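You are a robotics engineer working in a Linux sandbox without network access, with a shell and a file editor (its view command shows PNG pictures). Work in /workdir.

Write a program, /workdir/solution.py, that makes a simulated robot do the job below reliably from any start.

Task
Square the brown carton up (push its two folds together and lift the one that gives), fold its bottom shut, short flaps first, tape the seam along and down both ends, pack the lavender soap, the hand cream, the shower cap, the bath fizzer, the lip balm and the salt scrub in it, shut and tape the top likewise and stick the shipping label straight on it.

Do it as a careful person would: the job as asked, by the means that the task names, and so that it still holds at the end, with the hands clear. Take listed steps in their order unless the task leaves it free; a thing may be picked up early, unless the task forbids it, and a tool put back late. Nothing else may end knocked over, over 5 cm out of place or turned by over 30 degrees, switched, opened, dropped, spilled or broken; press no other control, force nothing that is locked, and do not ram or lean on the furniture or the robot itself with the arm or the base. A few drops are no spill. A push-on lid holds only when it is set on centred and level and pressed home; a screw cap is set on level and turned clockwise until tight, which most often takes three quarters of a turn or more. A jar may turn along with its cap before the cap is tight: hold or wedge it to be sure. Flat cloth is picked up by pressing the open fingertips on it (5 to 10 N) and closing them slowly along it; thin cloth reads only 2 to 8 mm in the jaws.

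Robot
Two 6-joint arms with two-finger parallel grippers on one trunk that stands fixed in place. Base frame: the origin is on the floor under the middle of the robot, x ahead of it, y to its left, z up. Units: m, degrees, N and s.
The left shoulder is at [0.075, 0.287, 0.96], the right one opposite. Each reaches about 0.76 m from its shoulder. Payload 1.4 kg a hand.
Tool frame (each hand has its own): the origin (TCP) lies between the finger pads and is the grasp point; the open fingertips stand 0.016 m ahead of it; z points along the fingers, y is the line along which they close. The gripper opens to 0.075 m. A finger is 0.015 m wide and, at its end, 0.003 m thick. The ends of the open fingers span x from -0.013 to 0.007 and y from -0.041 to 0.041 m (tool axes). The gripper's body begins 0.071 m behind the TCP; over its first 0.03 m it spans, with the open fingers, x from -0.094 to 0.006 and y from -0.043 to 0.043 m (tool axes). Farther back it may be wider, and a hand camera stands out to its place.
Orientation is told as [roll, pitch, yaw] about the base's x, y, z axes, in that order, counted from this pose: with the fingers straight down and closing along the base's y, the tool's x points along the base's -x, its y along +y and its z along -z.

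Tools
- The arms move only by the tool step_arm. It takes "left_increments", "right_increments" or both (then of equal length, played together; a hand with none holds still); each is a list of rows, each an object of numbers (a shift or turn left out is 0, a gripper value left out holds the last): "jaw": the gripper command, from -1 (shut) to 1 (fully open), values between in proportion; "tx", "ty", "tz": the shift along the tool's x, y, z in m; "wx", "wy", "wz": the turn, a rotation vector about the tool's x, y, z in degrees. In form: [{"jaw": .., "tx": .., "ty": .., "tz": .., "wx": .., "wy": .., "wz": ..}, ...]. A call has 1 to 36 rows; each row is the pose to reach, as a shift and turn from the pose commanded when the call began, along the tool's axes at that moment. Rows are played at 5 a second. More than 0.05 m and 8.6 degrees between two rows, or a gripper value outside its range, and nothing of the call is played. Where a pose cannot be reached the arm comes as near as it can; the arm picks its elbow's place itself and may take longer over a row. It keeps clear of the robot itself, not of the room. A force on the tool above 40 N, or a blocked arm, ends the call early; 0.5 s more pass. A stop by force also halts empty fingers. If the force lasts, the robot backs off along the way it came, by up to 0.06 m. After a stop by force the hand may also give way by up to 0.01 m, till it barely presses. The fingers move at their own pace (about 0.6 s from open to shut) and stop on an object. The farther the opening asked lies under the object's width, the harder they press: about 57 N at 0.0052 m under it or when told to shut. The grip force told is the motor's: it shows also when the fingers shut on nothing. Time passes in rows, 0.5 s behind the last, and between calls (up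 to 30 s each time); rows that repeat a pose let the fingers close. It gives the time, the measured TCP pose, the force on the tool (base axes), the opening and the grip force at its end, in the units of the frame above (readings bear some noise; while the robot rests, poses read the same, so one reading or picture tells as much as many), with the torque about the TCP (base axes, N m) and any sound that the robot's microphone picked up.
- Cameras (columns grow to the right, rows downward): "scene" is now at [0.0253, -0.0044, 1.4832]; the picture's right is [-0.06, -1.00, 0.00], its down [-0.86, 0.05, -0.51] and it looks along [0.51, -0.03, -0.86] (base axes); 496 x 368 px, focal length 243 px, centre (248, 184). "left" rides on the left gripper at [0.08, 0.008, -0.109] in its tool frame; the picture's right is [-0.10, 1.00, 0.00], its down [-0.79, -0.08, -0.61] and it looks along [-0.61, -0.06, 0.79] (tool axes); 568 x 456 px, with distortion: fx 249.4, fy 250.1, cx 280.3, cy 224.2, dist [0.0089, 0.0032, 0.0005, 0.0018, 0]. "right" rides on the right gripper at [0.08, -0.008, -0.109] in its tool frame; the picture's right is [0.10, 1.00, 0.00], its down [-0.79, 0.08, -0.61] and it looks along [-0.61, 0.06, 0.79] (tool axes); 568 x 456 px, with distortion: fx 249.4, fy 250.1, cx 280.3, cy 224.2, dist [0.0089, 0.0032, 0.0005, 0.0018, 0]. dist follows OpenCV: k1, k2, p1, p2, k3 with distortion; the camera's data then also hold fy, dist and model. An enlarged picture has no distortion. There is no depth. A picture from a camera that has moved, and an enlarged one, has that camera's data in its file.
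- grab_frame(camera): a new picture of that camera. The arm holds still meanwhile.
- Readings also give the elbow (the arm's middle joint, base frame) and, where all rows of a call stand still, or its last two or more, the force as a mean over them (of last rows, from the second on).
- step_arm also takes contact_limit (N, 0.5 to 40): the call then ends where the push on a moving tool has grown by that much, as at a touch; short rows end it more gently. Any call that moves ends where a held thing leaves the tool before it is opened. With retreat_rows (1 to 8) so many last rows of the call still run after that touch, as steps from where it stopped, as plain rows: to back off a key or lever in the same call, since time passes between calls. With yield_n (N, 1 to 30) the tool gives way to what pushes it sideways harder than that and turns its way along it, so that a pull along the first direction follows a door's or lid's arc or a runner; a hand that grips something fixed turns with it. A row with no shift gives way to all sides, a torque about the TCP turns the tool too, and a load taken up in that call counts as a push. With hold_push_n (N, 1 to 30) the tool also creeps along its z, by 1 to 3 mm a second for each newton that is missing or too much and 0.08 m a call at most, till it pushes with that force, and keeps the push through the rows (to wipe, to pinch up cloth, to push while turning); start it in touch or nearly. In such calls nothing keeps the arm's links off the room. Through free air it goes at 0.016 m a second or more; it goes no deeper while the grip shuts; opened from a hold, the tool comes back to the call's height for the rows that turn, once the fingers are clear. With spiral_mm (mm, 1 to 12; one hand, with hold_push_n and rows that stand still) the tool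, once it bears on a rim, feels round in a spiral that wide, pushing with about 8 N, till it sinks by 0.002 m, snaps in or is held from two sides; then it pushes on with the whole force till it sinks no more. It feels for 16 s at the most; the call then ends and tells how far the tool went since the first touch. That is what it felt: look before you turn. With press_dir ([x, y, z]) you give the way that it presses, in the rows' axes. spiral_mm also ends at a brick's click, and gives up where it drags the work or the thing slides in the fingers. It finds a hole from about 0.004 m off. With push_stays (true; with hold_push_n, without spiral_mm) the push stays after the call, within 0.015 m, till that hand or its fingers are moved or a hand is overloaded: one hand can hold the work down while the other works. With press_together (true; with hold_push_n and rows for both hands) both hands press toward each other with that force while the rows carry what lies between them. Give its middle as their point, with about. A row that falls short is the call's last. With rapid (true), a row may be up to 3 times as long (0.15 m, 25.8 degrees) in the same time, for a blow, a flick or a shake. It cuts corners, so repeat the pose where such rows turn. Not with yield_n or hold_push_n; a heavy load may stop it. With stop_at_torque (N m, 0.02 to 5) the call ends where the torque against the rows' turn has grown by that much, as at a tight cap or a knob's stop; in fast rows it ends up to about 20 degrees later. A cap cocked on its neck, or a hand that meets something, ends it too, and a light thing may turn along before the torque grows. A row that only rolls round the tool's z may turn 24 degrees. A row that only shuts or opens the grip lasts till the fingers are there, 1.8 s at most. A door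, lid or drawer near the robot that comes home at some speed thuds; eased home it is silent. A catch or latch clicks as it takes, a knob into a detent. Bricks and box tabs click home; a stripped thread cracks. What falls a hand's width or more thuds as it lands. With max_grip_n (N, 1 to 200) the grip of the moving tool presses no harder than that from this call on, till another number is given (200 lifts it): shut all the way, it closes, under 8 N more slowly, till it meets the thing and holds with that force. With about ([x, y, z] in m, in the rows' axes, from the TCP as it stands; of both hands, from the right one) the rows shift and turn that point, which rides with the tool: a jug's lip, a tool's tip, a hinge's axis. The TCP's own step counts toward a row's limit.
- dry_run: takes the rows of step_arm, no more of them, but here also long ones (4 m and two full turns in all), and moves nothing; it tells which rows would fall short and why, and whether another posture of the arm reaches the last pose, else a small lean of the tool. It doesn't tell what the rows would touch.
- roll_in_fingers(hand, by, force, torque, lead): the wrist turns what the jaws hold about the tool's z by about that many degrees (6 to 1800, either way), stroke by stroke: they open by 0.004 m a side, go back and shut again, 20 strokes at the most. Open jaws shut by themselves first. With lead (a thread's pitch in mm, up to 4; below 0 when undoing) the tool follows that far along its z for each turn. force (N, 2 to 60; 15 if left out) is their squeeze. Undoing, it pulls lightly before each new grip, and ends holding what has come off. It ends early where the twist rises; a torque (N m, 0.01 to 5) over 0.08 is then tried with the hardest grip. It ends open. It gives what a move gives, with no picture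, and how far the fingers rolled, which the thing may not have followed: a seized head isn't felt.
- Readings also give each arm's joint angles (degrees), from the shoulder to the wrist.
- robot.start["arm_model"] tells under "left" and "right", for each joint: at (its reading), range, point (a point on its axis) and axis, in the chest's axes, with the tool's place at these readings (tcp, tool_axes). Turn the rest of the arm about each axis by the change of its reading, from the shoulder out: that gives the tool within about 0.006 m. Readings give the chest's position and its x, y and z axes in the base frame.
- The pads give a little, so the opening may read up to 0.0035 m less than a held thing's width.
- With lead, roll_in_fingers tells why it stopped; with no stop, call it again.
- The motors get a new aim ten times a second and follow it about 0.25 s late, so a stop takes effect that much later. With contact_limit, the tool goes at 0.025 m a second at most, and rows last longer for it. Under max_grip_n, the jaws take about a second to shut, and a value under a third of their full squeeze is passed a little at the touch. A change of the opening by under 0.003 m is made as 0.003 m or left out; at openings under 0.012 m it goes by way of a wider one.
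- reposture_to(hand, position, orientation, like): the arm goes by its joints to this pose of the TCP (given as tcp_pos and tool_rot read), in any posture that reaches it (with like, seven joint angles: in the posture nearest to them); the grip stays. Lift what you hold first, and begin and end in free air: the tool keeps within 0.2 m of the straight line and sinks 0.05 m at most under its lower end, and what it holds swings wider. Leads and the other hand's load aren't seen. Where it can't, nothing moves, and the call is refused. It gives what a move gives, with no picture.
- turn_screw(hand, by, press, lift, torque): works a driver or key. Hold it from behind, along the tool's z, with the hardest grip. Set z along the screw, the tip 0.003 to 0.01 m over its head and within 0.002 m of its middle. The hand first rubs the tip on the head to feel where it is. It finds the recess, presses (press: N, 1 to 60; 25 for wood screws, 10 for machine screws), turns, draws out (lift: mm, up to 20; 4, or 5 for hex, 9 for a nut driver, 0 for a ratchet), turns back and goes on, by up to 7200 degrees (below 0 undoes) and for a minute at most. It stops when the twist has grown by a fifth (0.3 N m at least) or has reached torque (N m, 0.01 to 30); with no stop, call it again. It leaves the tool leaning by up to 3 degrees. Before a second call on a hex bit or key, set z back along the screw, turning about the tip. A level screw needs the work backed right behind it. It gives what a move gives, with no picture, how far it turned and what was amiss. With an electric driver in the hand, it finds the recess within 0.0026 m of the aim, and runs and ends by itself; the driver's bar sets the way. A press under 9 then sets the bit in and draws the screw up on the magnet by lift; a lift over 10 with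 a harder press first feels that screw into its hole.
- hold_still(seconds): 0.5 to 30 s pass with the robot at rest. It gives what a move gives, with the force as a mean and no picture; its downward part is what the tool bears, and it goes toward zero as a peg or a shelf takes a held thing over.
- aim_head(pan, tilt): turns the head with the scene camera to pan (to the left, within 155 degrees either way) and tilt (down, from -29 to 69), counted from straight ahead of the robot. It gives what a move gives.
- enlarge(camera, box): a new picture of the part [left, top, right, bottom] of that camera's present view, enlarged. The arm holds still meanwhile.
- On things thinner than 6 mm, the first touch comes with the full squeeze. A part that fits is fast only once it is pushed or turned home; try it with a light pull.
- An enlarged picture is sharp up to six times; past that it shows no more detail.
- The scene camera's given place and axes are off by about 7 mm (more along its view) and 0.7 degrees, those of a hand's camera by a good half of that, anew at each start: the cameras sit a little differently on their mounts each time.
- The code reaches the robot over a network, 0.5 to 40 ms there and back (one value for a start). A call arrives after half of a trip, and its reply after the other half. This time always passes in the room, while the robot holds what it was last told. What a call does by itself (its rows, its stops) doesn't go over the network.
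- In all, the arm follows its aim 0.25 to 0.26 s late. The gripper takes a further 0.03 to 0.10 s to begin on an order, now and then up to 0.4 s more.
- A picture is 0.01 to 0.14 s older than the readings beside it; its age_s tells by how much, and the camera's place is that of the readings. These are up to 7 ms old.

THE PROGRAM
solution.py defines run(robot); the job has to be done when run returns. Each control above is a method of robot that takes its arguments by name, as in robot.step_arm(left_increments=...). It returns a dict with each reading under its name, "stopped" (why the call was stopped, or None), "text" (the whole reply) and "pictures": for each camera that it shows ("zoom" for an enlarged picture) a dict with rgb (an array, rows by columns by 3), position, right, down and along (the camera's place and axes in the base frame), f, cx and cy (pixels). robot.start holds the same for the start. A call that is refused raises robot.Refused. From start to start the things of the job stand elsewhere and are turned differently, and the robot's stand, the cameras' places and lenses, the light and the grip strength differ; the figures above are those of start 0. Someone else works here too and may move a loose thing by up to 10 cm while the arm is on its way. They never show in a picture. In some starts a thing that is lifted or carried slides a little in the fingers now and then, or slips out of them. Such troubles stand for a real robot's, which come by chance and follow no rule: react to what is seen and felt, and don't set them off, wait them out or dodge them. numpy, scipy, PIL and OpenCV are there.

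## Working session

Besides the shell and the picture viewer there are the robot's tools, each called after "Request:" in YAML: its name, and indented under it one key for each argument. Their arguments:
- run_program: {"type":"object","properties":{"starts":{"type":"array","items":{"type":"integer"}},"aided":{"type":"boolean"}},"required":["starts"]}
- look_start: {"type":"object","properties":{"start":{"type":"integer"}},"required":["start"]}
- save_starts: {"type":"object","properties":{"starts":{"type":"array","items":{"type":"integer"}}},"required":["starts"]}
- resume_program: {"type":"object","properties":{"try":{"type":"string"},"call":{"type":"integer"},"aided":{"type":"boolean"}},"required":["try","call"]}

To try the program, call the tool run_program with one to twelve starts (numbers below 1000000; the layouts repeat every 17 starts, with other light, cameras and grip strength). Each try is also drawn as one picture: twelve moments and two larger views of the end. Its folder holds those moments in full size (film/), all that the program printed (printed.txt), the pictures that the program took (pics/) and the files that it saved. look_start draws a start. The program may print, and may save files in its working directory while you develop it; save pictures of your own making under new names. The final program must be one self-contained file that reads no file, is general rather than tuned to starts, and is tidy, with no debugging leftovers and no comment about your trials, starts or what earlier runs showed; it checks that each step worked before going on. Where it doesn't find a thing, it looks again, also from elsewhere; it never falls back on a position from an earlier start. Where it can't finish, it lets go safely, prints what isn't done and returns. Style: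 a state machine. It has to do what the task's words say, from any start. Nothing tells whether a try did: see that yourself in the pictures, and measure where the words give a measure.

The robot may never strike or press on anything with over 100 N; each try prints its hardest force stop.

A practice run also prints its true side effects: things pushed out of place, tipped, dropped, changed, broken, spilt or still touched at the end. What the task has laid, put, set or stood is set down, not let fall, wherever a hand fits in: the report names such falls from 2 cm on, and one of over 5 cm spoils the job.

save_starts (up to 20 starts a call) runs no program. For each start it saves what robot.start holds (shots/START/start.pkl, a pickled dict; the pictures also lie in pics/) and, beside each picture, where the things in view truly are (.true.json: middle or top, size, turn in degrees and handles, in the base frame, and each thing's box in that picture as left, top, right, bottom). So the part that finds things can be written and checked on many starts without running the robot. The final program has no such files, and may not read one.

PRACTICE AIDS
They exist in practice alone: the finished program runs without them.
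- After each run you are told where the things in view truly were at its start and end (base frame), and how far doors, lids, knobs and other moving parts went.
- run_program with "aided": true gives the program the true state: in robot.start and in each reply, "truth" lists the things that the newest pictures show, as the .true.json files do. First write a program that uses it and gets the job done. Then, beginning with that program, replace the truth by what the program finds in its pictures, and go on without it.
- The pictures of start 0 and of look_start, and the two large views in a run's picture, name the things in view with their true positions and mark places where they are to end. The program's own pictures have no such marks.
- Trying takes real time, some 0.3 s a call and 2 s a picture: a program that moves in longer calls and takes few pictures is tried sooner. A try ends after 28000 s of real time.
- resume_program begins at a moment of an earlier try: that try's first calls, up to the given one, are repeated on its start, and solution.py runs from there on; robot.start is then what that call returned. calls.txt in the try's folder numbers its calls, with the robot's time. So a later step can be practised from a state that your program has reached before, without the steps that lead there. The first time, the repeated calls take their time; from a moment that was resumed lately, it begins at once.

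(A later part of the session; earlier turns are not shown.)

```bash
cd /workdir/src; cat h_bench.py; cat dev_rig.py x3.py
```

```text
# --------------------------------------------------- the things on the table

class Thing:
    """Something on the table: its shape, its measures x as last seen or as expected, and other guesses at the two.

    While it is lost, it is sought in a range (a middle and a reach, each of x, y and heading) with at least so many looks."""
    spread, sure, lost, looks = (), 0.7, True, 1

    def __init__(self, name, shapes, x, reach):
        self.name, self.shapes, self.shape, self.x, self.range, self.before = name, shapes, shapes[0], V(*x), (V(*x), reach), []

    @property
    def frame(self):
        return self.shape.frames(self.x[None])[0, 0]

    def blocks(self):
        return self.shape.blocks(self.x)

    def guesses(self):
        return [(self.shape, self.x)] + self.before

    def search(self, views, reach, others, tries):
        return self.shape.search(views, self.x, reach, self.spread, others, tries)

    def fall(self, point):
        """Notes that it has fallen from a point, and may lie on any side."""
        self.x, self.lost = np.r_[point[:2], self.x[2:]], True
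        self.range, self.before = (self.x.copy(), (0.2, 0.2, 180)), [(shape, self.x) for shape in self.shapes if shape is not self.shape]


class Gun(Thing):
    def blocks(self):
        return super().blocks() + [block(self.frame, (-0.165, -0.012, -GUN_HALF), (0.012, 0.045, GUN_HALF))]

    def search(self, views, reach, others, tries):
        """Where it may point any way, its roll is sought first."""
        if reach[2] < 180:
            return super().search(views, reach, others, tries)
        x = TAPE_ROLL.search(views, self.x, (*reach[:2], 0), (), others, 2 * tries)
        return self.shape.search(views, x, (0.013, 0.013, 180), (), others, tries)


class Carton(Thing):
    sure = 0.55

    def __init__(self):
        super().__init__('carton', CARTON, (0.4, 0.15, 0, 2, *[0] * 8), (0.18, 0.22, 38))
        self.taped = set()      # the ways in which it stands with tape on top

    way = property(lambda self: CARTON.index(self.shape))
    frame = property(lambda self: flat(*self.x[:3]))
    angle = property(lambda self: self.x[3])
    flaps = property(lambda self: self.x[4:8])
    rim = property(lambda self: RIM if self.way == UPRIGHT else WALL + FLAP)

    @property
    def spread(self):
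        if self.way == LYING:
            return (1, *[1] * 8) if self.angle < 8 else (6, *[3] * 8)
        if self.way in self.taped:
            return (2 * (self.way == STANDING), *[0] * 4, *[2 * (self.way == STANDING)] * 4)
        return {STANDING: (4, *[7] * 4, *[2] * 4), SIDEWAYS: (0, *[0] * 4, *[3] * 4), UPRIGHT: (0, *[7] * 4, *[0] * 4)}[self.way]

    def expect(self, way=None, frame=None, angle=None, flaps=None):
        """Notes what a step should have made of the carton; what it was till then stays a guess."""
        self.before, self.x = self.guesses(), self.x.copy()
        if way is not None:
            if way == UPRIGHT and self.way != UPRIGHT:
                self.x[3:] = SHUT_BELOW
            self.shape = CARTON[way]
        if frame is not None:
            self.x[:3] = spot_of(frame)
        if angle is not None:
            self.x[3] = angle
        for which, deg in (flaps or {}).items():
            self.x[4 + which] = deg

    def search(self, views, reach, others, tries):
        """The walls first; then each upper flap is tried at all angles. One whose way an arm hides stays as it is expected."""
        if self.way not in {STANDING, UPRIGHT} - self.taped:
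            return super().search(views, reach, others, tries)
        spread = V(*self.spread)
        for k in range(4):
            edge = np.linspace(-Y, Y, 7) * HALF[1 - k % 2] + FLAP * Z
            way = np.concatenate([at(flap_frame(self.frame, self.rim, k, deg), edge) for deg in (0, 45, 90)])
            spread[1 + k] *= max(view.shows(way).mean() for view in views) > 0.9
        x = self.shape.search(views, self.x, reach, spread, others, tries)
        for k in [4 + which for which in (RIGHT, LEFT, NEAR, FAR) if spread[1 + which]]:
            angles = np.r_[x[k], np.arange(-9, 96, 3), np.arange(-57, -9, 3) if k % 2 else []]
            rows = np.tile(x, (len(angles), 1))
            rows[:, k] = angles
            x = max(rows, key=lambda y: self.shape.rate(views, y, others)[0] - min(abs(y[k] - self.x[k]) / 3, 12))
        return self.shape.refine(views, x, np.r_[0.002, 0.002, 1, spread / 4], others, 0.002)

    def squared(self, wall):
        """Its frame once it has been pushed square while one long wall is held."""
        return self.frame @ pose(HALF[1] * (1 if wall == LEFT else -1) * V(cos(self.angle), sin(self.angle) - 1, 0))


class Good(Thing):
    """One of the things to pack. Each of its lies is its size along x, y, z and the number of ways in which it then fits a grip across y.

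    A slot is x, y, z in the carton, where it is held ahead of its middle by a tool with a pitch. It bears a squeeze (N)."""

    def __init__(self, name, paint, size, ways, squeeze, ahead, pitch, *slots):
        self.squeeze, self.ahead, self.pitch, self.slots = squeeze, ahead, pitch, V(*slots)
        self.handy = {pitch + more: (more / 35) ** 2 for more in range(-16, 33, 8)}     # pitches to take it with, and their costs
        self.awkward = {other: 0.9 - other / 200 for other in range(-36, pitch - 16, 6)}
        self.fallen, self.laid, (long, wide, high) = False, False, size
        self.lies = [(V(*size), ways), (V(long, high, wide), 2), (V(wide, high, long), 2)][:2 + (wide < long < 0.08)]
        solids = [Solid(-s / 2, s / 2, step=0.004) for s, _ in self.lies]
        if ways > 4:
            solids = [Solid(-V(*size) / 2, V(*size) / 2, True, 0.004, pose(R=spin(0, deg))) for deg in (0, 90)]
        shapes = [Shape([solid], long / 2 + 0.005, paint, partial(propped, TRAY_FLOOR + s[2] / 2)) for solid, (s, _) in zip(solids, self.lies)]
        super().__init__(name, shapes, (0.4, -0.3, 0, 0, 0, 0), (0.22, 0.22, 180))

    size = property(lambda self: self.lies[self.shapes.index(self.shape)][0])
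    ways = property(lambda self: self.lies[self.shapes.index(self.shape)][1])
    spread = property(lambda self: self.fallen * V(0.007, 9, 9 * (self.ways > 2 or self.lies[0][1] <= 4)))
    looks = property(lambda self: 1 + self.fallen)
    pitches = property(lambda self: self.handy if self.laid else self.handy | self.awkward)
    corners = property(lambda self: np.array([[x, y, z] for x in (-1, 1) for y in (-1, 1) for z in (-1, 1)]) * self.size / 2)

    def search(self, views, reach, others, tries):
        """It is taken to lie level, unless it has fallen and that does not fit."""
        reach = *reach[:2], min(reach[2], 180 / self.ways * (self.ways <= 4))
        level = self.shape.search(views, np.r_[self.x[:4], 0, 0], reach, self.spread[:1] / 2, others, tries)
        if not self.fallen or self.shape.rate(views, level, others)[1] > 0.75:
            return level
        return super().search(views, reach, others, tries)

    def fall(self, point):
        self.x[3:], self.fallen, self.laid = 0, True, False
        super().fall(point)

    def lay(self, x):
        """Notes that it is to lie level at x, where a handy grip has room."""
        self.x, self.fallen, self.laid = np.r_[x, -TRAY_FLOOR, 0, 0], False, True


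# The camera has room in the carton only while the fingers are in its far half; at the near end it stays outside, over the flap.
GOODS = [('lavender soap', (270, 0.17), (0.075, 0.048, 0.028), 2, 32, 0.022, 10, (-0.004, -0.028, 0)),
         ('hand cream', (345, 0.15), (0.1, 0.032, 0.03), 2, 21, 0.008, 18, (0.025, 0.034, 0)),
         ('shower cap', (220, 0.22), (0.06, 0.045, 0.026), 2, 21, -0.012, 38, (0.072, -0.028, 0)),
         ('bath fizzer', (18, 0.6), (0.042, 0.042, 0.036), 4, 32, 0, -5, (-0.075, -0.03, 0)),
         ('lip balm', (118, 0.12), (0.04, 0.04, 0.02), 24, 32, 0, 5, (0.008, -0.026, 0.028), (0.008, 0.03, 0.03)),
         ('salt scrub', (177, 0.2), (0.048, 0.048, 0.036), 24, 32, 0, -5, (-0.068, 0.028, 0))]


class Bench(Arms):
    """The arms and eyes with what these have found. The list of things leaves out what is held or packed."""

    def __init__(self, robot):
        super().__init__(robot)
        self.eyes, self.things, self.edge = Eyes(self), [], None
        self.heap = 0.036       # how high the things in the carton may reach
        self.carton, self.goods = Carton(), [Good(*good) for good in GOODS]
        self.gun = Gun('tape gun', [GUN, GUN_OVER], (0.45, 0.5, 0), (0.2, 0.25, 35))
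        self.feeder = Thing('label feeder', [FEEDER], (0.57, 0.3, 0), (0.2, 0.25, 35))
        self.tray = Thing('tray', [TRAY], (0.43, -0.3, 0), (0.18, 0.18, 90))
        self.leaflet = Thing('leaflet', [LEAFLET], (0.76, 0.05, 0), (0.18, 0.2, 20))

    def boxes(self, *but):
        return [b for thing in self.things if thing not in but for b in thing.blocks()]

    def inside_table(self, P):
        """How far points lie within the part of the table that is known to be there."""
        return np.min([P[..., 0] - self.edge[0], self.edge[1] - P[..., 1], P[..., 1] - self.edge[2]], 0)

    def survey(self):
        """Finds all that has not been found yet."""
        for thing in (self.gun, self.feeder, self.carton, self.tray, self.leaflet, *sorted(self.goods, key=lambda good: -good.size.prod())):
            if thing not in self.things:
                if thing in self.goods:
                    thing.range[0][:2] = self.tray.x[:2]
                self.find(thing)
        view, across = self.eyes.head(V(0.3, 0, TABLE), 1), np.linspace(-0.3, 0.4, 60)
        nearest, rightmost, _ = np.min([thing.shape.points(thing.x[None])[0][0].min(0) for thing in self.things], 0)
        xs = np.arange(0.15, max(nearest, 0.15) + 0.01, 0.002)
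        lines = np.stack(np.broadcast_arrays(xs[:, None], across, TABLE), -1)
        seen = view.match(lines, Y, 0.005).mean(1) > 0.5
        self.edge = V(xs[seen].max() if seen.any() else nearest, self.gun.x[1] + 0.075, rightmost)
        log('   edge', self.edge, nearest)  # dev

    def close_up(self, thing, margin=0.035):
        return self.eyes.head(thing.shape.middle(thing.x), thing.shape.size + margin)

    def fit(self, thing, views, reach, tries=1, earlier=()):
        """Sets a thing's measures by the best of its guesses; gives their agreement with the views, or None if too little shows."""
        others = [(t.shape, t.x) for t in self.things if t not in (thing, self.tray, self.leaflet) and not t.lost]
        kept, fits = thing.guesses()[0], [(*shape.rate(views, x, others), shape, x) for shape, x in earlier]
        for k, (thing.shape, thing.x) in enumerate(thing.guesses()):
            x = thing.search(views, reach, others, tries)
            evidence, mean, count = thing.shape.rate(views, x, others)
            fits.append((evidence * (0.93 if k else 1), mean, count, thing.shape, x))
        _, mean, count, *best = max(fits, key=lambda fit: fit[0])
        self.report(thing, fits, views)  # dev
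        if count < 0.1 * thing.shape.count + 10:
            thing.shape, thing.x = kept
            return None
        thing.shape, thing.x = best if mean > 0.6 * thing.sure else kept
        return mean

    def look(self, thing, hand=None, hidden=False):
        """Measures a thing anew, with the head or a hand's camera: near where it should be, and if need be farther off."""
        views = [self.eyes.hand(hand) if hand else self.close_up(thing)]
        guess, mean = (thing.shape, thing.x), self.fit(thing, views, (0.013, 0.013, 6))
        if mean is None and hidden:
            return
        if mean is None or mean < thing.sure:
            near, (thing.shape, thing.x) = (thing.shape, thing.x), guess
            views.append(self.close_up(thing, 0.12))
            if (self.fit(thing, views, (0.11, 0.11, 90 if thing in self.goods else 25), 4, [near]) or 0) < 0.6 * thing.sure:
                raise Trouble(f'the {thing.name} is not seen where it should be')
        thing.before = []

    def confirm(self, thing, hand=None, slack=0.008):
        """Looks whether a thing is still where the arm has gone for it; gives the little that it is off."""
        before = thing.frame
        self.look(thing, hand, hidden=hand is None)
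        if np.any(gap(before, thing.frame) > (slack, 700 * slack)):
            raise Trouble(f'the {thing.name} has moved')
        return thing.frame @ inv(before)

    def still_there(self, thing):
        """Like confirm, where the arms hide so much that the earlier measures are the better ones."""
        x = thing.x
        self.confirm(thing, slack=0.015)
        thing.x = x

    def find(self, thing):
        """Seeks a thing all over its range, first with the head, then with the hands' cameras from elsewhere."""
        (x, reach), views, guesses = thing.range, [], thing.guesses()
        middle, near = V(*x[:2], TABLE), 'left' if x[1] > -0.1 else 'right'
        for k, h in enumerate((None, near, near, OTHER[near])):
            if h:
                bearing = heading(middle - SHOULDER[h]) if k == 1 else -90 * SIDE[h]
                views.append(self.look_from(h, middle, V(cos(bearing), sin(bearing), -2)))
                self.travel(h, PARK[h], ON_TABLE)
            else:
                views.append(self.eyes.head(middle, reach[0] + thing.shape.size))
            (thing.shape, thing.x), *thing.before = [(shape, np.r_[x[:3], y[3:]]) for shape, y in guesses]
            self.fit(thing, views[::-1], reach, 8)
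            thing.before = []
            if (self.fit(thing, views[1:] + [self.close_up(thing)], (0.025, 0.025, 8), 3) or 0) > thing.sure - 0.1 - 0.05 * min(k, 2) and len(views) >= thing.looks:
                self.things += [thing] * (thing not in self.things)
                thing.lost = False
                return
        (thing.shape, thing.x), *thing.before = guesses
        raise Trouble(f'the {thing.name} is not to be found')

    def look_from(self, h, point, sight, distance=0.36):
        """A picture of a point from a hand's camera that looks at it, over the fingers, as nearly along the sight as it can."""
        spot = at(self.eyes.mount[h], distance * V(0, -sin(18), cos(18)))
        options = [[pose(point - R @ spot, R)] for R in POSTURES]
        cost = 2 - 2 * POSTURES @ unit(spot - self.eyes.mount[h][:3, 3]) @ unit(sight)
        best = choose(self, h, options, [ON_TABLE + self.carton.blocks()], other=self.body(OTHER[h]), cost=cost, hand=hand_balls(self.width(h)))
        self.travel(h, options[best][0], ON_TABLE)
        return self.eyes.hand(h)

    def take(self, h, thing, load, home):
        """Notes that a hand holds a thing, and with which pose of the tool it can be set down."""
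        self.things = [other for other in self.things if other is not thing]
        self.load[h], load.thing, load.width, load.home = load, thing, self.width(h), home

    def lose(self, h):
        thing, point = self.load[h].thing, at(self.tcp(h), self.load[h].middle)
        super().lose(h)
        if thing:
            thing.fall(point)
            self.things.append(thing)

    def in_carton(self, good):
        """Whether a good is seen in the carton, or has fallen at its opening and is nowhere to be seen round it."""
        return np.all(np.abs(at(inv(self.carton.frame), good.frame[:3, 3])[:2]) < HALF + 0.03 * good.lost)

    def stow(self, good, height):
        """Notes that a good is in the carton and may reach to a height over its floor."""
        self.things = [thing for thing in self.things if thing is not good]
        self.goods.remove(good)
        self.heap = np.clip(height, self.heap, 0.08)

    def put_back(self, h):
        """Sets down what a hand holds."""
        T, thing = self.load[h].home, self.load[h].thing
        self.travel(h, shifted(T, 0.06 * Z))
        self.follow({h: [shifted(T, up * Z) for up in (0.022, 0.008)]}, v=0.05)
        self.load[h], self.bias[h] = EMPTY, np.zeros(6)
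        self.move({h: T}, v=0.03, rest=1)
        self.things.append(thing)
        self.grip(h, self.width(h) + 0.025)
        self.move({h: shifted(T, 0.07 * Z)}, v=0.08)

    def let_go(self, h):
        """Frees a hand: it sets down what it holds, opens and backs off."""
        if self.load[h].mass and self.load[h].home is None:
            self.touch(h, -0.2 * Z, 6, 0.007)
            self.lose(h)
        self.relax(h)
        if self.load[h] is EMPTY and self.last[h + '_finger_force'] > 3 and self.width(h) > 0.0015:
            self.grip(h, self.width(h) + 0.015)
        for margin in (0.03, 0.005):
            P, r = self.body(h)
            if clearance(P[None], r, self.boxes())[0] < margin:
                self.back_off(h)
        if self.load[h].thing:
            self.put_back(h)

    def back_off(self, h):
        """Draws a hand back and up, the way that is most open."""
        T, hand = self.aim[h], np.r_[hand_balls(self.width(h)), self.load[h].balls]
        ways = [unit(up * Z - T[:3, 2] + 0.7 * side) for up in (0, 0.7, 2, 6) for side in (0 * X, -X, X, -Y, Y)]
        options = [[shifted(T, d * way) for d in (0.02, 0.06)] for way in ways]
        self.move({h: options[choose(self, h, options, [self.carton.blocks()], other=self.body(OTHER[h]), hand=hand)]}, v=0.06)

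    def park(self, h):
        self.travel(h, PARK[h])

    def review(self, thing):
        if not thing.lost:
            with suppress(Trouble):
                return self.look(thing)
            thing.range = thing.x.copy(), (0.18, 0.18, 50)
            if thing in self.goods:
                thing.fall(thing.x)
        self.find(thing)

    def stand_back(self, *hands):
        for h in hands:
            self.travel(h, ASIDE[h])


import pickle, os, time, sys, glob
np.set_printoptions(precision=4, suppress=True, linewidth=170)
def log(*a):
    with open('log.txt', 'a') as f: print(*a, file=f)
def each(run, name):
    with open(f'/workdir/runs/{run}/{name}.pkl', 'rb') as f:
        while True:
            try: yield pickle.load(f)
            except EOFError: return
def cam_pose(pic): return pose(pic['position'], np.column_stack([pic['right'], pic['down'], pic['along']]))
def mm(p): return (np.asarray(p) * 1000).round().astype(int)
def true_carton(T, way):
    T = {t['name'][13:]: t for t in T if t['name'].startswith('brown carton')}
    def now(n, d=0): return T[n]['now'] if n in T else d
    th = now('left wall', now('right wall', 180 - now('back wall', 90))); c = T.get('')
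    if way == SIDEWAYS: return None
    order = {STANDING: 'left front right back', UPRIGHT: 'right front left back', LYING: 'left back right front'}[way].split()
    ends = ('top', 'bottom') if way == UPRIGHT else ('bottom', 'top')
    fl = [now(f'{n} {e} flap', np.nan) for e in ends for n in order]
    if way == LYING: return V(*c['centre'][:2], c['yaw'] + 90, th, *fl) if c else None
    if way == UPRIGHT and 'inside' in T: return V(*T['inside']['top'][:2], wrap(T['inside']['yaw'] - 30, 180) + 30, 90, *fl)
    if not c: return None
    R = turn(Z, c['yaw'] + 180 * (way == STANDING)); return V(*(V(*c['centre'][:2]) + (R @ V(-0.075 * cos(th), -0.075 * sin(th) - 0.00175, 0))[:2]), wrap(c['yaw'] + 180 * (way == STANDING)), th, *fl)
def truths(T):
    out = {}
    if 'red tape gun' in T: t = T['red tape gun']; out['tape gun'] = spot_of(flat(*t['centre'][:2], t['yaw']) @ pose(V(0.1393, -0.05, 0) + ROLL))
    if 'shipping label' in T: t = T['shipping label']; out['label feeder'] = V(*t['centre'][:2], t['yaw'] + 90)
    if 'gift tray' in T: t = T['gift tray']; out['tray'] = V(*t['centre'][:2], t['yaw'])
    if 'carton leaflet' in T: t = T['carton leaflet']; out['leaflet'] = spot_of(flat(*t['centre'][:2], t['yaw'] + 90) @ pose([-.0965, 0, 0]))
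    for good in GOODS:
        if good[0] in T: t = T[good[0]]; out[good[0]] = V(*t['centre'][:2], t['yaw'])
    return out
def brief(x): return ' '.join(f'{v:.0f}' for v in (*x[:2] * 1000, *x[2:8]))
class Dev(Bench):
    strict, snaps, stop_at = True, True, ()
    def __init__(self, robot):
        self.n = 0; self.fresh = []; super().__init__(robot)
    def call(self, name, **kw):
        r = super().call(name, **kw); self.n += 1
        if 'truth' in r and r['pictures']: self.fresh = r['truth']
        if name == 'step_arm':
            extra = [l for l in r['text'].split('\n') if not l.startswith(('t:', 'stops so far', 'left_', 'right_', 'chest', 'head', 'left joints', 'right joints'))]
            if extra: log('   call', self.n, '|', ' / '.join(extra).replace("the force on the tool changed by as much as was asked; the commanded pose now lies on the row's line, as far along as the tool got", 'CONTACT')[:300])
        return r
    def everything(self): return [self.carton, self.gun, self.feeder, self.tray, self.leaflet]
    def enter(self, job, state):
        log(f'== {state} call {self.n} t {self.last.get("t", 0):.0f} cpu {time.process_time():.0f}')
        d = {k: getattr(self, k) for k in ('bias', 'push', 'drag', 'sent', 'aim', 'n', 'edge', 'heap')}
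        d.update(stamp=stamp(self.last), state=state, SHIFT=SHIFT, ZERO=ZERO, mount=self.eyes.mount, whole={k: v for k, v in self.eyes.whole.__dict__.items() if k not in ('nearest', 'tints')}, way=self.carton.way, taped=self.carton.taped,
                 x={t.name: t.x for t in self.everything() + self.goods}, things=[t.name for t in self.things], lie={t.name: (t.shapes + [t.shape]).index(t.shape) for t in self.everything() + self.goods}, job={k: v for k, v in job.__dict__.items() if k != 'g'})
        with open('states.pkl', 'ab') as f: pickle.dump(d, f)
        if state in self.stop_at: raise SystemExit
    def restore(self, job, d):
        self.__dict__.update({k: d[k] for k in ('bias', 'push', 'drag', 'sent', 'aim', 'n', 'edge')}); SHIFT.update(d['SHIFT']); ZERO.update(d['ZERO'])
        self.eyes.mount = d['mount']; self.eyes.whole = View.__new__(View); self.eyes.whole.__dict__.update(d['whole']); self.carton.shape = CARTON[d['way']]; self.carton.taped = d.get('taped', set())
        self.goods = [t for t in self.goods if t.name in d['x']]
        for t in self.everything() + self.goods:
            t.x = np.r_[d['x'][t.name], np.zeros(len(t.x))][:len(t.x)]; t.lost = t.name not in d['things']
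            if 'lie' in d: t.shape = (t.shapes + [BARE_FEEDER])[d['lie'][t.name]]
        self.things = [t for t in self.everything() + self.goods if t.name in d['things']]; job.__dict__.update(d['job']); job.failures = Counter(job.failures); job.slides = Counter(job.slides if isinstance(job.slides, dict) else {}); self.heap = d.get('heap', .036)
        if 'lie' not in d:
            self.edge = np.r_[self.edge, -.4]
            self.gun.x = spot_of(flat(*self.gun.x) @ pose(ROLL)); job.failures = dict.fromkeys(job.STEPS, 0)
            job.gun_spot = self.gun.x if job.gun_home is not None else None
            job.gun_home = self.gun.x if job.gun_home is None else spot_of(job.gun_home @ pose(ROLL))
    def report(self, thing, fits, views):
        ev, mean, count, shape, x = max(fits, key=lambda f: f[0])
        true = true_carton(self.fresh, CARTON.index(shape)) if thing is self.carton else truths({t['name']: t for t in self.fresh}).get(thing.name)
        log(f'      [{self.n}] see {thing.name}: {brief(x)} r{mean:.2f} n{count}', *[f'({f[0]:.0f})' for f in fits if len(fits) > 1], '' if true is None else '| true ' + brief(true))
        with open('fits.pkl', 'ab') as f: pickle.dump((self.n, thing.name, CARTON.index(shape) if thing is self.carton else None, thing.x, x, true, [(v.T, v.f, v.c, v.arms, cv2.imencode('.png', v.rgb)[1]) for v in views]), f)
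    def show(self, tag='', hands=HANDS, F=None):
        out = []
        for h in hands:
            T = self.tcp(h); R = np.eye(3) if F is None else F[:3, :3].T; p = at(T, self.load[h].point); p = p if F is None else at(inv(F), p)
            out.append(f"{h[0]} {mm(p)} e{mm(-R @ self.error(h))} {gap(T, self.aim[h])[1]:.0f}d F{(R @ self.force(h)).round().astype(int)} w{self.width(h) * 1000:.0f}")
        log(f'[{self.n}] {tag}', ' | '.join(out))
    def snap(self, p, times=2.5):
        if not self.snaps: return
        u, v = self.eyes.whole.pixel(p); H, W = self.eyes.whole.rgb.shape[:2]; a, b = W / times / 2, H / times / 2
        u = np.clip(u, a, W - a); v = np.clip(v, b, H - b)
        self.call('enlarge', camera='scene', box=[int(u - a), int(v - b), int(u + a), int(v + b)])
        true = true_carton(self.fresh, self.carton.way); log(f'      [{self.n}] snap', '' if true is None else brief(true))
def check(h, Ts, blocks=(), width=0.0, other=None, tag=''):
    Q, room = ik(h, np.array(Ts))
    log('   check', tag, h, 'room', room.round(), 'apart', mm(clearance(*balls(h, Q, hand_balls(width)), [], other)) if other is not None else '')
def resumed(robot):
    """The saved state that fits robot.start, if this is a resumed try."""
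    if robot.start['t'] < 1: return None
    found = [(np.abs(d['stamp'] - stamp(robot.start)).max(), k, run, d) for k, (run, n) in enumerate(RESUME) for d in each(run, 'states') if d['n'] == n]
    off, _, run, d = min(found)
    log('resumed', run, d['n'], off, stamp(robot.start))
    return d
def stamp(r): return np.r_[r['left_tcp_pos'], r['right_tcp_pos']]
def run(robot):
    d = resumed(robot)
    if d: Eyes.__init__ = lambda self, g: setattr(self, 'g', g)
    g = Dev(robot); job = Job(g)
    if d: g.restore(job, d)
    try: trial(g, job)
    except SystemExit: pass
def trial(g, job):
    g.strict = False; job.TRIES = 3
    job.run()
```

```bash
cd /workdir/src; cat j_flaps.py k_gun.py
```

```text
# ------------------------------------------------------- folding the flaps

def off_flap(g, h, T):
    """The pose over a flap from which the open fingers can go round it to T."""
    ends = [shifted(about(T, tip_of(T), T[:3, 1], deg), 0.04 * unit(Z - T[2, 1] * T[:3, 1])) for deg in range(-30, 31, 5)]
    return ends[choose(g, h, [[blend(T, E, 0.5), E] for E in ends], width=0.035, other=g.body(OTHER[h]), cost=np.abs(np.linspace(-0.3, 0.3, 13)))]


def pinch(g, h, which, slide, keep_clear):
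    """Takes hold of a long flap, in a way that still suits after a slide of the carton."""
    lean = g.carton.flaps[which] * (abs(g.carton.flaps[which]) > 15)
    F = flap_frame(g.carton.squared(which), g.carton.rim, which, lean)
    keys = [(x, slope, flip) for x in np.arange(-0.085, 0.04, 0.015) for slope in range(-50, 51, 5) for flip in (90, -90)]
    holds = np.array([F @ tip([CARD / 2, x, FLAP - 0.025], spin(1, lean / 4) @ spin(0, slope) @ spin(2, flip) @ DOWN) for x, slope, flip in keys])
    (Q, room), opposite = ik(h, holds), g.carton.blocks()[4 + (which + 2) % 4]
    cost = 2 * lack(room, 12) + lack(clearance(*balls(h, Q, hand_balls(0.035)), [opposite]), 0.008)
    cost += [(x / 0.25) ** 2 + (slope / 120) ** 2 for x, slope, _ in keys]
    best = choose(g, h, (slide @ holds)[:, None], width=0.01, other=keep_clear, cost=cost)
    log('   pinch', keys[best])  # dev
    above = off_flap(g, h, holds[best])
    g.travel(h, above, width=0.035)
    moved = g.confirm(g.carton, slack=0.012)
    g.follow({h: [moved @ above, moved @ holds[best]]}, v=0.05)
    g.grip(h, 0)
    g.show('pinch', [h])  # dev
    if not 0.0015 < g.width(h) < 0.007:
        raise Trouble('the flap is not between the fingers')
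    g.relax(h)
    g.push[h] = -3 * Z


def release(g, h):
    """Lets go of a pinched flap and draws the fingers off it."""
    g.relax(h)
    g.grip(h, 0.035)
    g.move({h: off_flap(g, h, g.aim[h])}, v=0.08)


def drag(g, h, slide):
    """Slides the carton by the flap that a hand pinches."""
    g.push[h] = np.zeros(3)
    g.carton.expect(frame=slide @ g.carton.frame)
    g.follow({h: [blend(pose(), slide, s) @ g.aim[h] for s in (0.25, 0.5, 0.75, 1, 1)]}, v=0.05, w=20, most=5)
    g.relax(h)


def move_carton(g, goal):
    """Slides the open carton to the goal by its left flap, with the hand toward which that points."""
    h, slide = 'left' if g.carton.flaps[LEFT] <= 15 else 'right', goal @ inv(g.carton.frame)
    g.stand_back(OTHER[h])
    pinch(g, h, LEFT, slide, g.body(OTHER[h]))
    drag(g, h, slide)
    g.show('dragged', [h]); g.snap(goal[:3, 3], 2)  # dev
    release(g, h)


def splay(g, h, which):
    """Bends a long flap outward, so that the short flaps can pass it."""
    F = flap_frame(g.carton.squared(which), g.carton.rim, which, 0)
    pinch(g, h, which, about(pose(), F[:3, 3], F[:3, 1], 24), g.body(OTHER[h]))
    g.push[h] = np.zeros(3)
    for T in [about(g.aim[h], F[:3, 3], F[:3, 1], deg) for deg in (12, 24, 24, 6)]:
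        g.follow({h: T}, hold=[OTHER[h]], most=8)
        g.show('splay', F=g.carton.frame); g.snap(F[:3, 3])  # dev
    release(g, h)


SHORT = {-22: 0, -12: 0, -3: 1, 5: 4, 13: 5, 22: 5, 32: 5, 45: 4, 60: 3, 75: 3, 90: 3, 105: 3, 119: 3, 131: 3}   # a short flap's angles and forces


def short_path(g, h, which, S, other=None):
    """Tool poses and openings with which the fingertips bend a short flap well past square, and poses for the way back.

    While nothing else keeps the carton square, the tips start apart: they turn the skewed end wall square, but no farther,
    before the flap's corners can catch on the long flaps."""
    carton, steps = g.carton, V(*SHORT)
    rim, opposite = carton.rim, min(carton.flaps[(which + 2) % 4], 62)
    steps[0] = min(steps[0], carton.flaps[which] - 16) - max(0, 90 - carton.angle)
    widths = 0.032 * (steps < 50) * (carton.way == STANDING and opposite < 45)
    frames = [flap_frame(S, rim, which, a) for a in steps]
    points = [at(F, [0.005, np.interp(a, (65, 110), (-0.038, 0)), np.interp(a, (75, 105), (0.057, 0.054))]) for a, F in zip(steps, frames)]
    holder = [] if other else [block(S @ flat(0, 0, 90 * which, 0), (-0.11, -0.3, rim + 0.1), (0.02, -0.03, rim + 0.35))]
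    scenes = [carton_blocks(S, rim, np.roll((max(a, -10) + (20 if a < 50 else 5), 0, opposite, 0), which)) + holder for a in steps]

    def off_face(k, R):
        y = R[:, :, 1] @ frames[max(k, 2)][:3, :3]
        return (widths[k] > 0) * ((y[:, 0] / 0.2) ** 2 + (np.maximum(np.abs(y[:, 2]) - 0.35, 0) / 0.1) ** 2)

    path = trace(g, h, points, scenes, other, widths, off_face)
    for k in np.flatnonzero(widths):
        y, n = path[k][:3, 1], spin(2, -4) @ frames[max(k, 2)][:3, 0]
        path[k] = about(path[k], points[k], np.cross(n, y), np.degrees(np.arcsin(y @ n)))
    return path, widths, [shifted(T, (points[-1] - p) * (1, 1, 0)) for T, p in zip(path[11:5:-1], points[11:5:-1])]


def crease_short(g, which, goal, doubt):
    """One hand holds a long flap, and by it slides the carton to the goal; the other bends a short flap so far that it stays half shut."""
    carton, (h, holder, wall) = g.carton, ('left', 'right', RIGHT) if which == FAR else ('right', 'left', LEFT)
    slide, in_the_way = goal @ inv(carton.squared(wall)), carton.flaps[(wall + 2) % 4] + doubt > 2
    pinch(g, holder, wall, slide, swept(h, short_path(g, h, which, goal)[0][1::2], hand_balls(0.02)))
    if np.any(gap(goal, carton.squared(wall)) > (0.015, 5)):
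        drag(g, holder, slide)
        g.push[holder] = -3 * Z
        g.look(carton)
    if in_the_way:
        splay(g, h, (wall + 2) % 4)
    S = carton.squared(wall)
    path, widths, back = short_path(g, h, which, S, g.body(holder))
    check(h, path[:8], width=widths[0], other=g.body(holder))  # dev
    starts = [[shifted(path[0], out * flap_frame(S, carton.rim, which, 0)[:3, 0])] for out in (0.025, 0.017, 0.009, 0)]
    start = starts[choose(g, h, starts, [carton.blocks()], widths[0], g.body(holder), np.linspace(0, 0.9, 4))][0]
    g.travel(h, start, width=widths[0])
    g.follow({h: [start, path[0]]}, most=6)
    g.settle(h)
    carton.expect(frame=S, angle=90 if carton.way == UPRIGHT else 88, flaps={which: 67})
    for k, (deg, force) in list(enumerate(SHORT.items()))[1:]:
        if widths[k] < widths[k - 1]:
            g.grip(h, 0)
        inward = -flap_frame(S, carton.rim, which, deg)[:3, 0]
        g.drag[h] = force * inward
        g.follow({h: path[k]}, hold=[holder], most=6)
        if deg in (13, 45, 60, 75, 105, 131): g.show(deg, F=S)  # dev
        if deg in (32, 131): g.snap(at(S, Z * carton.rim))  # dev
        if inward @ g.error(h) > 0.021 or np.linalg.norm(g.error(h)) > 0.035:
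            g.relax(*HANDS)
            g.move({h: path[k - 1::-1]}, v=0.08)
            raise Trouble('the flap is caught')
    g.relax(*HANDS)
    g.move({h: back}, v=0.1)
    g.stand_back(h)
    release(g, holder)


def bar(S, rim, up=0.0, lean=8, y=0.022):
    """The left tool with the slanting edge of its shut fingers lying along the seam."""
    R = S[:3, :3] @ spin(0, -lean) @ axes([cos(50), 0, -sin(50)], x=Z)
    return tip(at(S, [0.058, y, rim + up]), R)


NOTCH = V(-0.03, 0, -0.016)   # on the slanting edge of the shut fingers
SWING = {3: 9, 8: 18, 16: 18, 24: 15, 33: 11, 42: 8, 52: 6, 64: 5, 75: 5, 86: 5}   # a long flap's angles, and the force at each


def edge_path(S, rim, which, x, start, azimuth, lean):
    """Tool poses that come down on a long flap's edge with the fingers' slanting edge and swing it shut."""
    R, path = spin(2, azimuth) @ spin(0, lean) @ axes([-cos(48), 0, -sin(48)], x=Z), []
    for a in (start, start / 2, *SWING):
        edge = at(flap_frame(S, rim, which, a), [CARD / 2, x if which == RIGHT else -x, FLAP + 0.001])
        path.append(pose(edge, flap_frame(S, rim, which, min(a + 15, max(-10, a - 80)))[:3, :3] @ R) @ pose(-NOTCH))
    return [shifted(path[0], 0.035 * Z), shifted(path[0], 0.008 * Z)] + path


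def plan_edge(g, h, which, places, other, angles):
    S, rim, start = g.carton.frame, g.carton.rim, min(g.carton.flaps[which], 3)
    keys = [(x, az, lean) for x in places for az in range(-60, 61, 5) for lean in range(-30, 31, 10)]
    options = [edge_path(S, rim, which, x, start, az, lean) for x, az, lean in keys]
    cost = V(*[(az / 150) ** 2 + (lean / 80) ** 2 for _, az, lean in keys])
    return options[choose(g, h, [P[:4] + P[6:11] for P in options], [carton_blocks(S, rim, angles)], other=other, cost=cost)]


def crease_long(g, h, path, midway=lambda: None):
    """Bends a long flap flat and lets it come back. The force is steep, so that the light carton neither slides nor tips,
    and small until the flap leans inward."""
    g.follow({h: path[1]}, v=0.06)
    g.settle(h)
    for T, (deg, force) in zip(path[2:], [(0, 3.5), (0, 5), *SWING.items()]):
        g.push[h] = -force * Z
        g.move({h: T}, v=0.05)
        if deg < 24: g.show(deg, [h], F=g.carton.frame)  # dev
        if np.linalg.norm(g.error(h)) > 0.03:
            lift_off(g, h)
            raise Trouble('the flap does not follow the fingers')
        if deg == 52:
            midway()
        if deg in (24, 52, 86): g.show(deg, F=g.carton.frame)  # dev
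        if deg in (52, 86): g.snap(tip_of(T))  # dev
    g.push[h] = np.zeros(3)
    g.move({h: path[-2:7:-1] + [shifted(path[8], Z * up) for up in (0.01, 0.04)]}, v=0.06)


def face_arc(S, rim, which, x, start, reach=0.054):
    """The way of a fingertip that presses a creased long flap flat."""
    along = x if which == RIGHT else -x
    return np.array([at(flap_frame(S, rim, which, a), [0.006, along, reach]) for a in np.linspace(start - 16, 90, 7)])


def crease_first_long(g):
    """The left fingers hold both short flaps down till the right long flap is over them."""
    S, rim = g.carton.frame, g.carton.rim
    path = plan_edge(g, 'right', RIGHT, (0.05, 0.065, 0.08), swept('left', [bar(S, rim, up) for up in (-0.008, 0.01)], hand_balls(0)), [None] * 4)
    g.travel('right', path[0], width=0)
    g.travel('left', bar(S, rim, 0.05, 10, 0.015), width=0)
    g.still_there(g.carton)
    g.follow({'left': [bar(S, rim, 0.03, 8, 0.018), bar(S, rim, 0.01), bar(S, rim, -0.008)]}, v=0.05)
    g.show('bar', F=S); g.snap(at(S, Z * rim))  # dev
    g.carton.expect(flaps={FAR: 80, NEAR: 80, RIGHT: 32})

    def leave():
        options = [[shifted(bar(S, rim, up, 8 + lean * up / 0.12, 0.022 + y * (up / 0.12) ** 2), -back * up * S[:3, 0]) for up in (0.01, 0.04, 0.08, 0.12)]
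                   for lean in (10, 20, 30, 40) for y in (0.02, 0.04, 0.06) for back in (0, 0.25, 0.5)]
        g.move({'left': options[choose(g, 'left', options, [carton_blocks(S, rim, (None, 0, None, 52))], other=g.body('right'))]}, v=0.08)
        g.stand_back('left')

    crease_long(g, 'right', path, leave)


def crease_second_long(g):
    path = plan_edge(g, 'left', LEFT, (-0.04, 0, 0.04), g.body('right'), [None, None, None, g.carton.flaps[RIGHT]])
    g.travel('left', path[0], width=0)
    g.still_there(g.carton)
    g.carton.expect(flaps={LEFT: 42})
    crease_long(g, 'left', path)


def astride_seam(g, start, keep_clear):
    """The right tool's way to press its long flap flat, which ends with a finger on each long flap, and the opening for it."""
    S, rim = g.carton.frame, g.carton.rim
    turns = [S[:3, :3] @ spin(2, across) @ spin(1, lean) @ DOWN for across in range(30, 56, 5) for lean in range(-65, -44, 5)]
    widths, arc = [0.042 / abs(R[:, 1] @ S[:3, 1]) for R in turns], face_arc(S, rim, RIGHT, 0.08, start) + 0.004 * Z
    options = [[tip(p + R[:, 1] * np.sign(R[:, 1] @ S[:3, 1]) * (width + 0.003) / 2, R) for p in arc] for R, width in zip(turns, widths)]
    cost = V(*[R[2, 2] / 3 + 0.08 * (width > 0.07) for R, width in zip(turns, widths)])
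    best = choose(g, 'right', options, [[block(S, (-0.115, -0.08, 0), (0.115, 0.08, rim))]], 0.06, keep_clear, cost)
    log('   astride', 30 + 5 * (best // 5), -65 + 5 * (best % 5))  # dev
    return options[best], widths[best]


def shut_long(g, keep_clear):
    """Presses both long flaps flat and leaves the right hand on them. The light carton gives way a little to the left hand's stroke;
    for the right one's it is held down."""
    carton = g.carton
    S, rim, start = carton.frame, carton.rim, np.clip(carton.flaps, 25, 60)
    right, width = astride_seam(g, start[RIGHT], keep_clear)
    scenes = [carton_blocks(S, rim, (None, a + 8, None, start[RIGHT])) for a in np.linspace(start[LEFT], 90, 7)]
    left = trace(g, 'left', face_arc(S, rim, LEFT, -0.035, start[LEFT]), scenes, swept('right', right[-1:], hand_balls(width)))

    def press(h, path, pushes):
        g.settle(h)
        g.move({h: path[1:]}, v=0.05)
        g.push.update(pushes)
        g.follow({h: path[-1:] * 2}, hold=pushes)
        g.show('shut', F=carton.frame); g.snap(at(S, Z * rim))  # dev

    g.travel('left', left[0], width=0)
    g.still_there(carton)
    press('left', left, {'left': -16 * Z})
    carton.x = np.r_[spot_of(S @ flat(0, -0.006, 2, 0)), carton.angle, 90, 90, 90, carton.x[7:]]
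    g.confirm(carton, slack=0.02)
    right = [carton.frame @ inv(S) @ T for T in right]
    g.travel('right', right[0], width=width)
    press('right', right, {'left': -7 * Z, 'right': -19 * Z})
    if g.error('right')[2] < -0.007 or np.linalg.norm(g.error('left')) > 0.014:
        raise Trouble('the long flaps do not lie flat')
    g.relax('left')
    carton.x[4:8] = 90
    g.back_off('left')
    g.follow({'right': right[-1:] * 2})
    g.stand_back('left')
    g.confirm(carton, slack=0.018)
    carton.x[4:8] = 85, 54, 85, 54
    carton.expect(flaps=dict.fromkeys(range(4), 90))

# ------------------------------------------------------------ the tape gun

GUN_BALLS = np.array([(0, 0, z, 0.016) for z in (-0.015, 0.015)] + [(-0.04, 0.025, 0, 0.03)] + [(x, 0.032, 0, 0.02) for x in (-0.21, -0.245, -0.275)]
                     + [(*ROLL + 0.027 * V(cos(a), sin(a), 0), 0.032) for a in range(0, 360, 60)])


def handle_grip(x, roll, lean=0, over=False):
    """A tool round the handle, in the gun's frame; it comes from the open side, or from the plate's if that is up."""
    side = spin(0, 180 * over)
    return pose(V(x, 0.032, 0) - 0.003 * side[:, 2], side @ spin(1, lean) @ spin(2, roll) @ DOWN)


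TO_TAPE, TO_TURN = handle_grip(-0.18, 180), handle_grip(-0.235, 0)
BY_END = [pose([-0.274, 0.032, 0], axes(X, y=y)) for y in (Z, -Z)]


def gun_load(grasp):
    T = inv(grasp)
    return Load(np.c_[at(T, GUN_BALLS[:, :3]), GUN_BALLS[:, 3]], 0.42, at(T, [-0.11, 0.045, 0]), T[:3, 3])


def gun_place(g, home):
    """Where near its home the gun can lie for both grips: the wrist does not turn far enough for the taping grip where it is kept."""
    near, hand = np.r_[home[:2], -55], hand_balls(0.05)
    tools = [('left', [pose(GUN_HALF * Z - ROLL) @ grasp], hand) for grasp in (TO_TAPE, TO_TURN)]
    body = GUN.points(V(0, 0, 0)[None])[0][0, ::6] - TABLE * Z

    def cost(rows):
        return crowding(g, g.gun, flat(*rows.T), body[body[:, 0] > -0.06], tools, 0.04) + (((rows - near) / (0.3, 0.2, 80)) ** 2).sum(1)

    return cheapest(cost, near, (0.04, 0.03, 10))[0]


def gun_lies_at(g, x):
    return x is not None and g.gun.shape is GUN and np.all(gap(flat(*g.gun.x), flat(*x)) < (0.035, 10))


def grip_gun(g, h, grasp, home):
    g.settle(h)
    g.grip(h, 0, rows=5)
    g.show('gun', [h])  # dev
    if not 0.012 < g.width(h) < 0.034:
        raise Trouble('the tape gun is not between the fingers')
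    g.take(h, g.gun, gun_load(grasp), home)


def take_gun(g, grasp, before_lifting=lambda g: None):
    g.travel('left', shifted(g.gun.frame @ grasp, 0.07 * Z), width=0.05)
    g.confirm(g.gun, 'left', 0.02)
    T = g.gun.frame @ grasp
    g.follow({'left': [shifted(T, 0.035 * Z), T]}, v=0.06)
    grip_gun(g, 'left', grasp, T)
    result = before_lifting(g)
    g.move({'left': shifted(T, 0.04 * Z)}, v=0.06)
    return result


def gun_seat(g):
    """How the hand's camera sees the gun slid and turned from the taping grip, in the tool's frame."""
    view, T, pad = g.eyes.hand('left'), g.tcp('left'), pose(-0.03 * X, np.column_stack([Z, X, Y]))

    def seats(x):
        return pad @ flat(*x.T, 0) @ inv(pad)

    shape = Shape(TAPE_ROLL.solids, 0.2, frames=lambda x: np.repeat((T @ seats(x) @ inv(TO_TAPE))[:, None], 2, 1))
    x = shape.search([view], np.zeros(3), (0, 0.025, 30))
    log('   seat', mm(x[1]), x[2].round(1), 'rate', V(*shape.rate([view], x)[1:]).round(2))  # dev
    with open('slips.pkl', 'ab') as f: pickle.dump((g.n, T, x, (view.T, view.f, view.c, view.arms, cv2.imencode('.png', view.rgb)[1])), f)  # dev
    return seats(x)


def gun_grips(g, shape, x, shared):
    """The left hand's grips for a gun that lies at x, and their merits; a shared one leaves the handle's end to the right hand."""
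    F, hand = shape.frames(x[None])[0, 0], hand_balls(0.05)
    keys = [(along, roll, lean) for along in (-0.235, -0.21, -0.19) for roll in (0, 180) for lean in range(-30, 46, 15)]
    grips, cost = [handle_grip(*key, shape is GUN_OVER) for key in keys], V(*[abs(along + 0.235) * 4 + abs(lean) / 100 for along, _, lean in keys])
    body = [b for b, solid in zip(shape.blocks(x), shape.solids) if solid is not HANDLE]
    right = (np.concatenate([at(F @ T, hand[:, :3]) for T in BY_END]), np.tile(hand[:, 3] - 0.01, 2)) if shared else None
    return grips, merits(g, 'left', [[shifted(F @ T, up * Z) for up in (0, 0.07)] for T in grips], [body], 0.05, right, cost, but=g.gun)


def hand_over(g, giver, held, grasps, goal=None):
    """One hand holds the gun up, nose down, and the other takes it with the best of the grasps, to set it down at the goal."""
    taker, hand, back = OTHER[giver], hand_balls(0.05), pose(-0.07 * Z)
    R = POSTURES[::5] @ np.column_stack([Z, X, Y])
    F = np.concatenate([pose(V(x, y, z) - R @ V(-0.22, 0.032, 0), R) for x in (0.3, 0.38) for y in (0, 0.1, 0.2) for z in (1.05, 1.15)])
    F, G = np.repeat(F, len(grasps), 0), np.tile(grasps, (len(F), 1, 1))
    ok = np.argsort(-np.min([ik(giver, F @ held)[1], ik(giver, F @ held @ back)[1], ik(taker, F @ G)[1], ik(taker, F @ G @ back)[1]], 0))[:150]
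    F, G = F[ok], G[ok]
    apart = V(*[clearance(*balls(taker, ik(taker, A @ B)[0], hand), [], swept(giver, [A @ held], hand))[0] for A, B in zip(F, G)])
    free = merits(g, giver, (F @ held)[:, None], hand=np.r_[hand, g.load[giver].balls], but=g.gun)
    best = (np.minimum(free, merits(g, taker, (F @ G)[:, None], hand=hand, but=g.gun)) + 20 * np.minimum(apart, 0.03) - 0.5 * F[:, 2, 0]).argmax()
    F, G = F[best], G[best]
    log('   hand over', giver, mm(F[:3, 3]), F[:3, 0].round(2), F[:3, 2].round(2), 'room', ik(giver, F @ held)[1].round(), ik(taker, F @ G)[1].round(), 'apart', mm(apart[best]), free[best].round(2))  # dev
    g.travel(giver, F @ held)
    g.settle(giver, near=0.003)
    T = g.tcp(giver) @ inv(held) @ G
    g.travel(taker, T @ back, width=0.056)
    g.follow({taker: [blend(T @ back, T, 0.5), T]}, v=0.05)
    g.snap(T[:3, 3], 2)  # dev
    grip_gun(g, taker, G, None if goal is None else goal @ G)
    g.load[giver] = EMPTY
    g.forget(giver)
    g.move({h: g.aim[h] for h in HANDS}, rest=3, width={giver: 0.056})
    g.move({giver: g.aim[giver] @ back}, v=0.06)
    g.snap(T[:3, 3], 2)  # dev
    g.stand_back(giver)
    return G


def move_gun(g, x):
    """Lays the gun on its side plate at x. Where no one grip serves for that, it goes through the right hand."""
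    goal, ends = GUN.frames(x[None])[0, 0], ((g.gun.shape, g.gun.x), (GUN, x))
    (grips, here), (_, there) = (gun_grips(g, *end, False) for end in ends)
    log('   move gun', brief(g.gun.x), '->', brief(x), np.minimum(here, there).argmax(), np.minimum(here, there).max().round(2))  # dev
    if g.gun.shape is GUN and np.minimum(here, there).max() > 0.1:
        grasp = grips[np.minimum(here, there).argmax()]
        take_gun(g, grasp)
        g.load['left'].home = goal @ grasp
    else:
        (firsts, here), (lasts, there) = (gun_grips(g, *end, True) for end in ends)
        log('   grips', here.argmax(), here.max().round(2), there.argmax(), there.max().round(2))  # dev
        if here.max() < -0.5:
            raise Trouble('the handle of the tape gun is out of reach')
        first, last = firsts[here.argmax()], lasts[there.argmax()]
        g.stand_back('right')
        take_gun(g, first)
        hand_over(g, 'right', hand_over(g, 'left', first, BY_END), [last], goal)
    g.gun.shape, g.gun.x = GUN, x
    g.put_back('left')
    g.look(g.gun, 'left')
    if not gun_lies_at(g, x):
        raise Trouble('the tape gun does not lie where it should')
```

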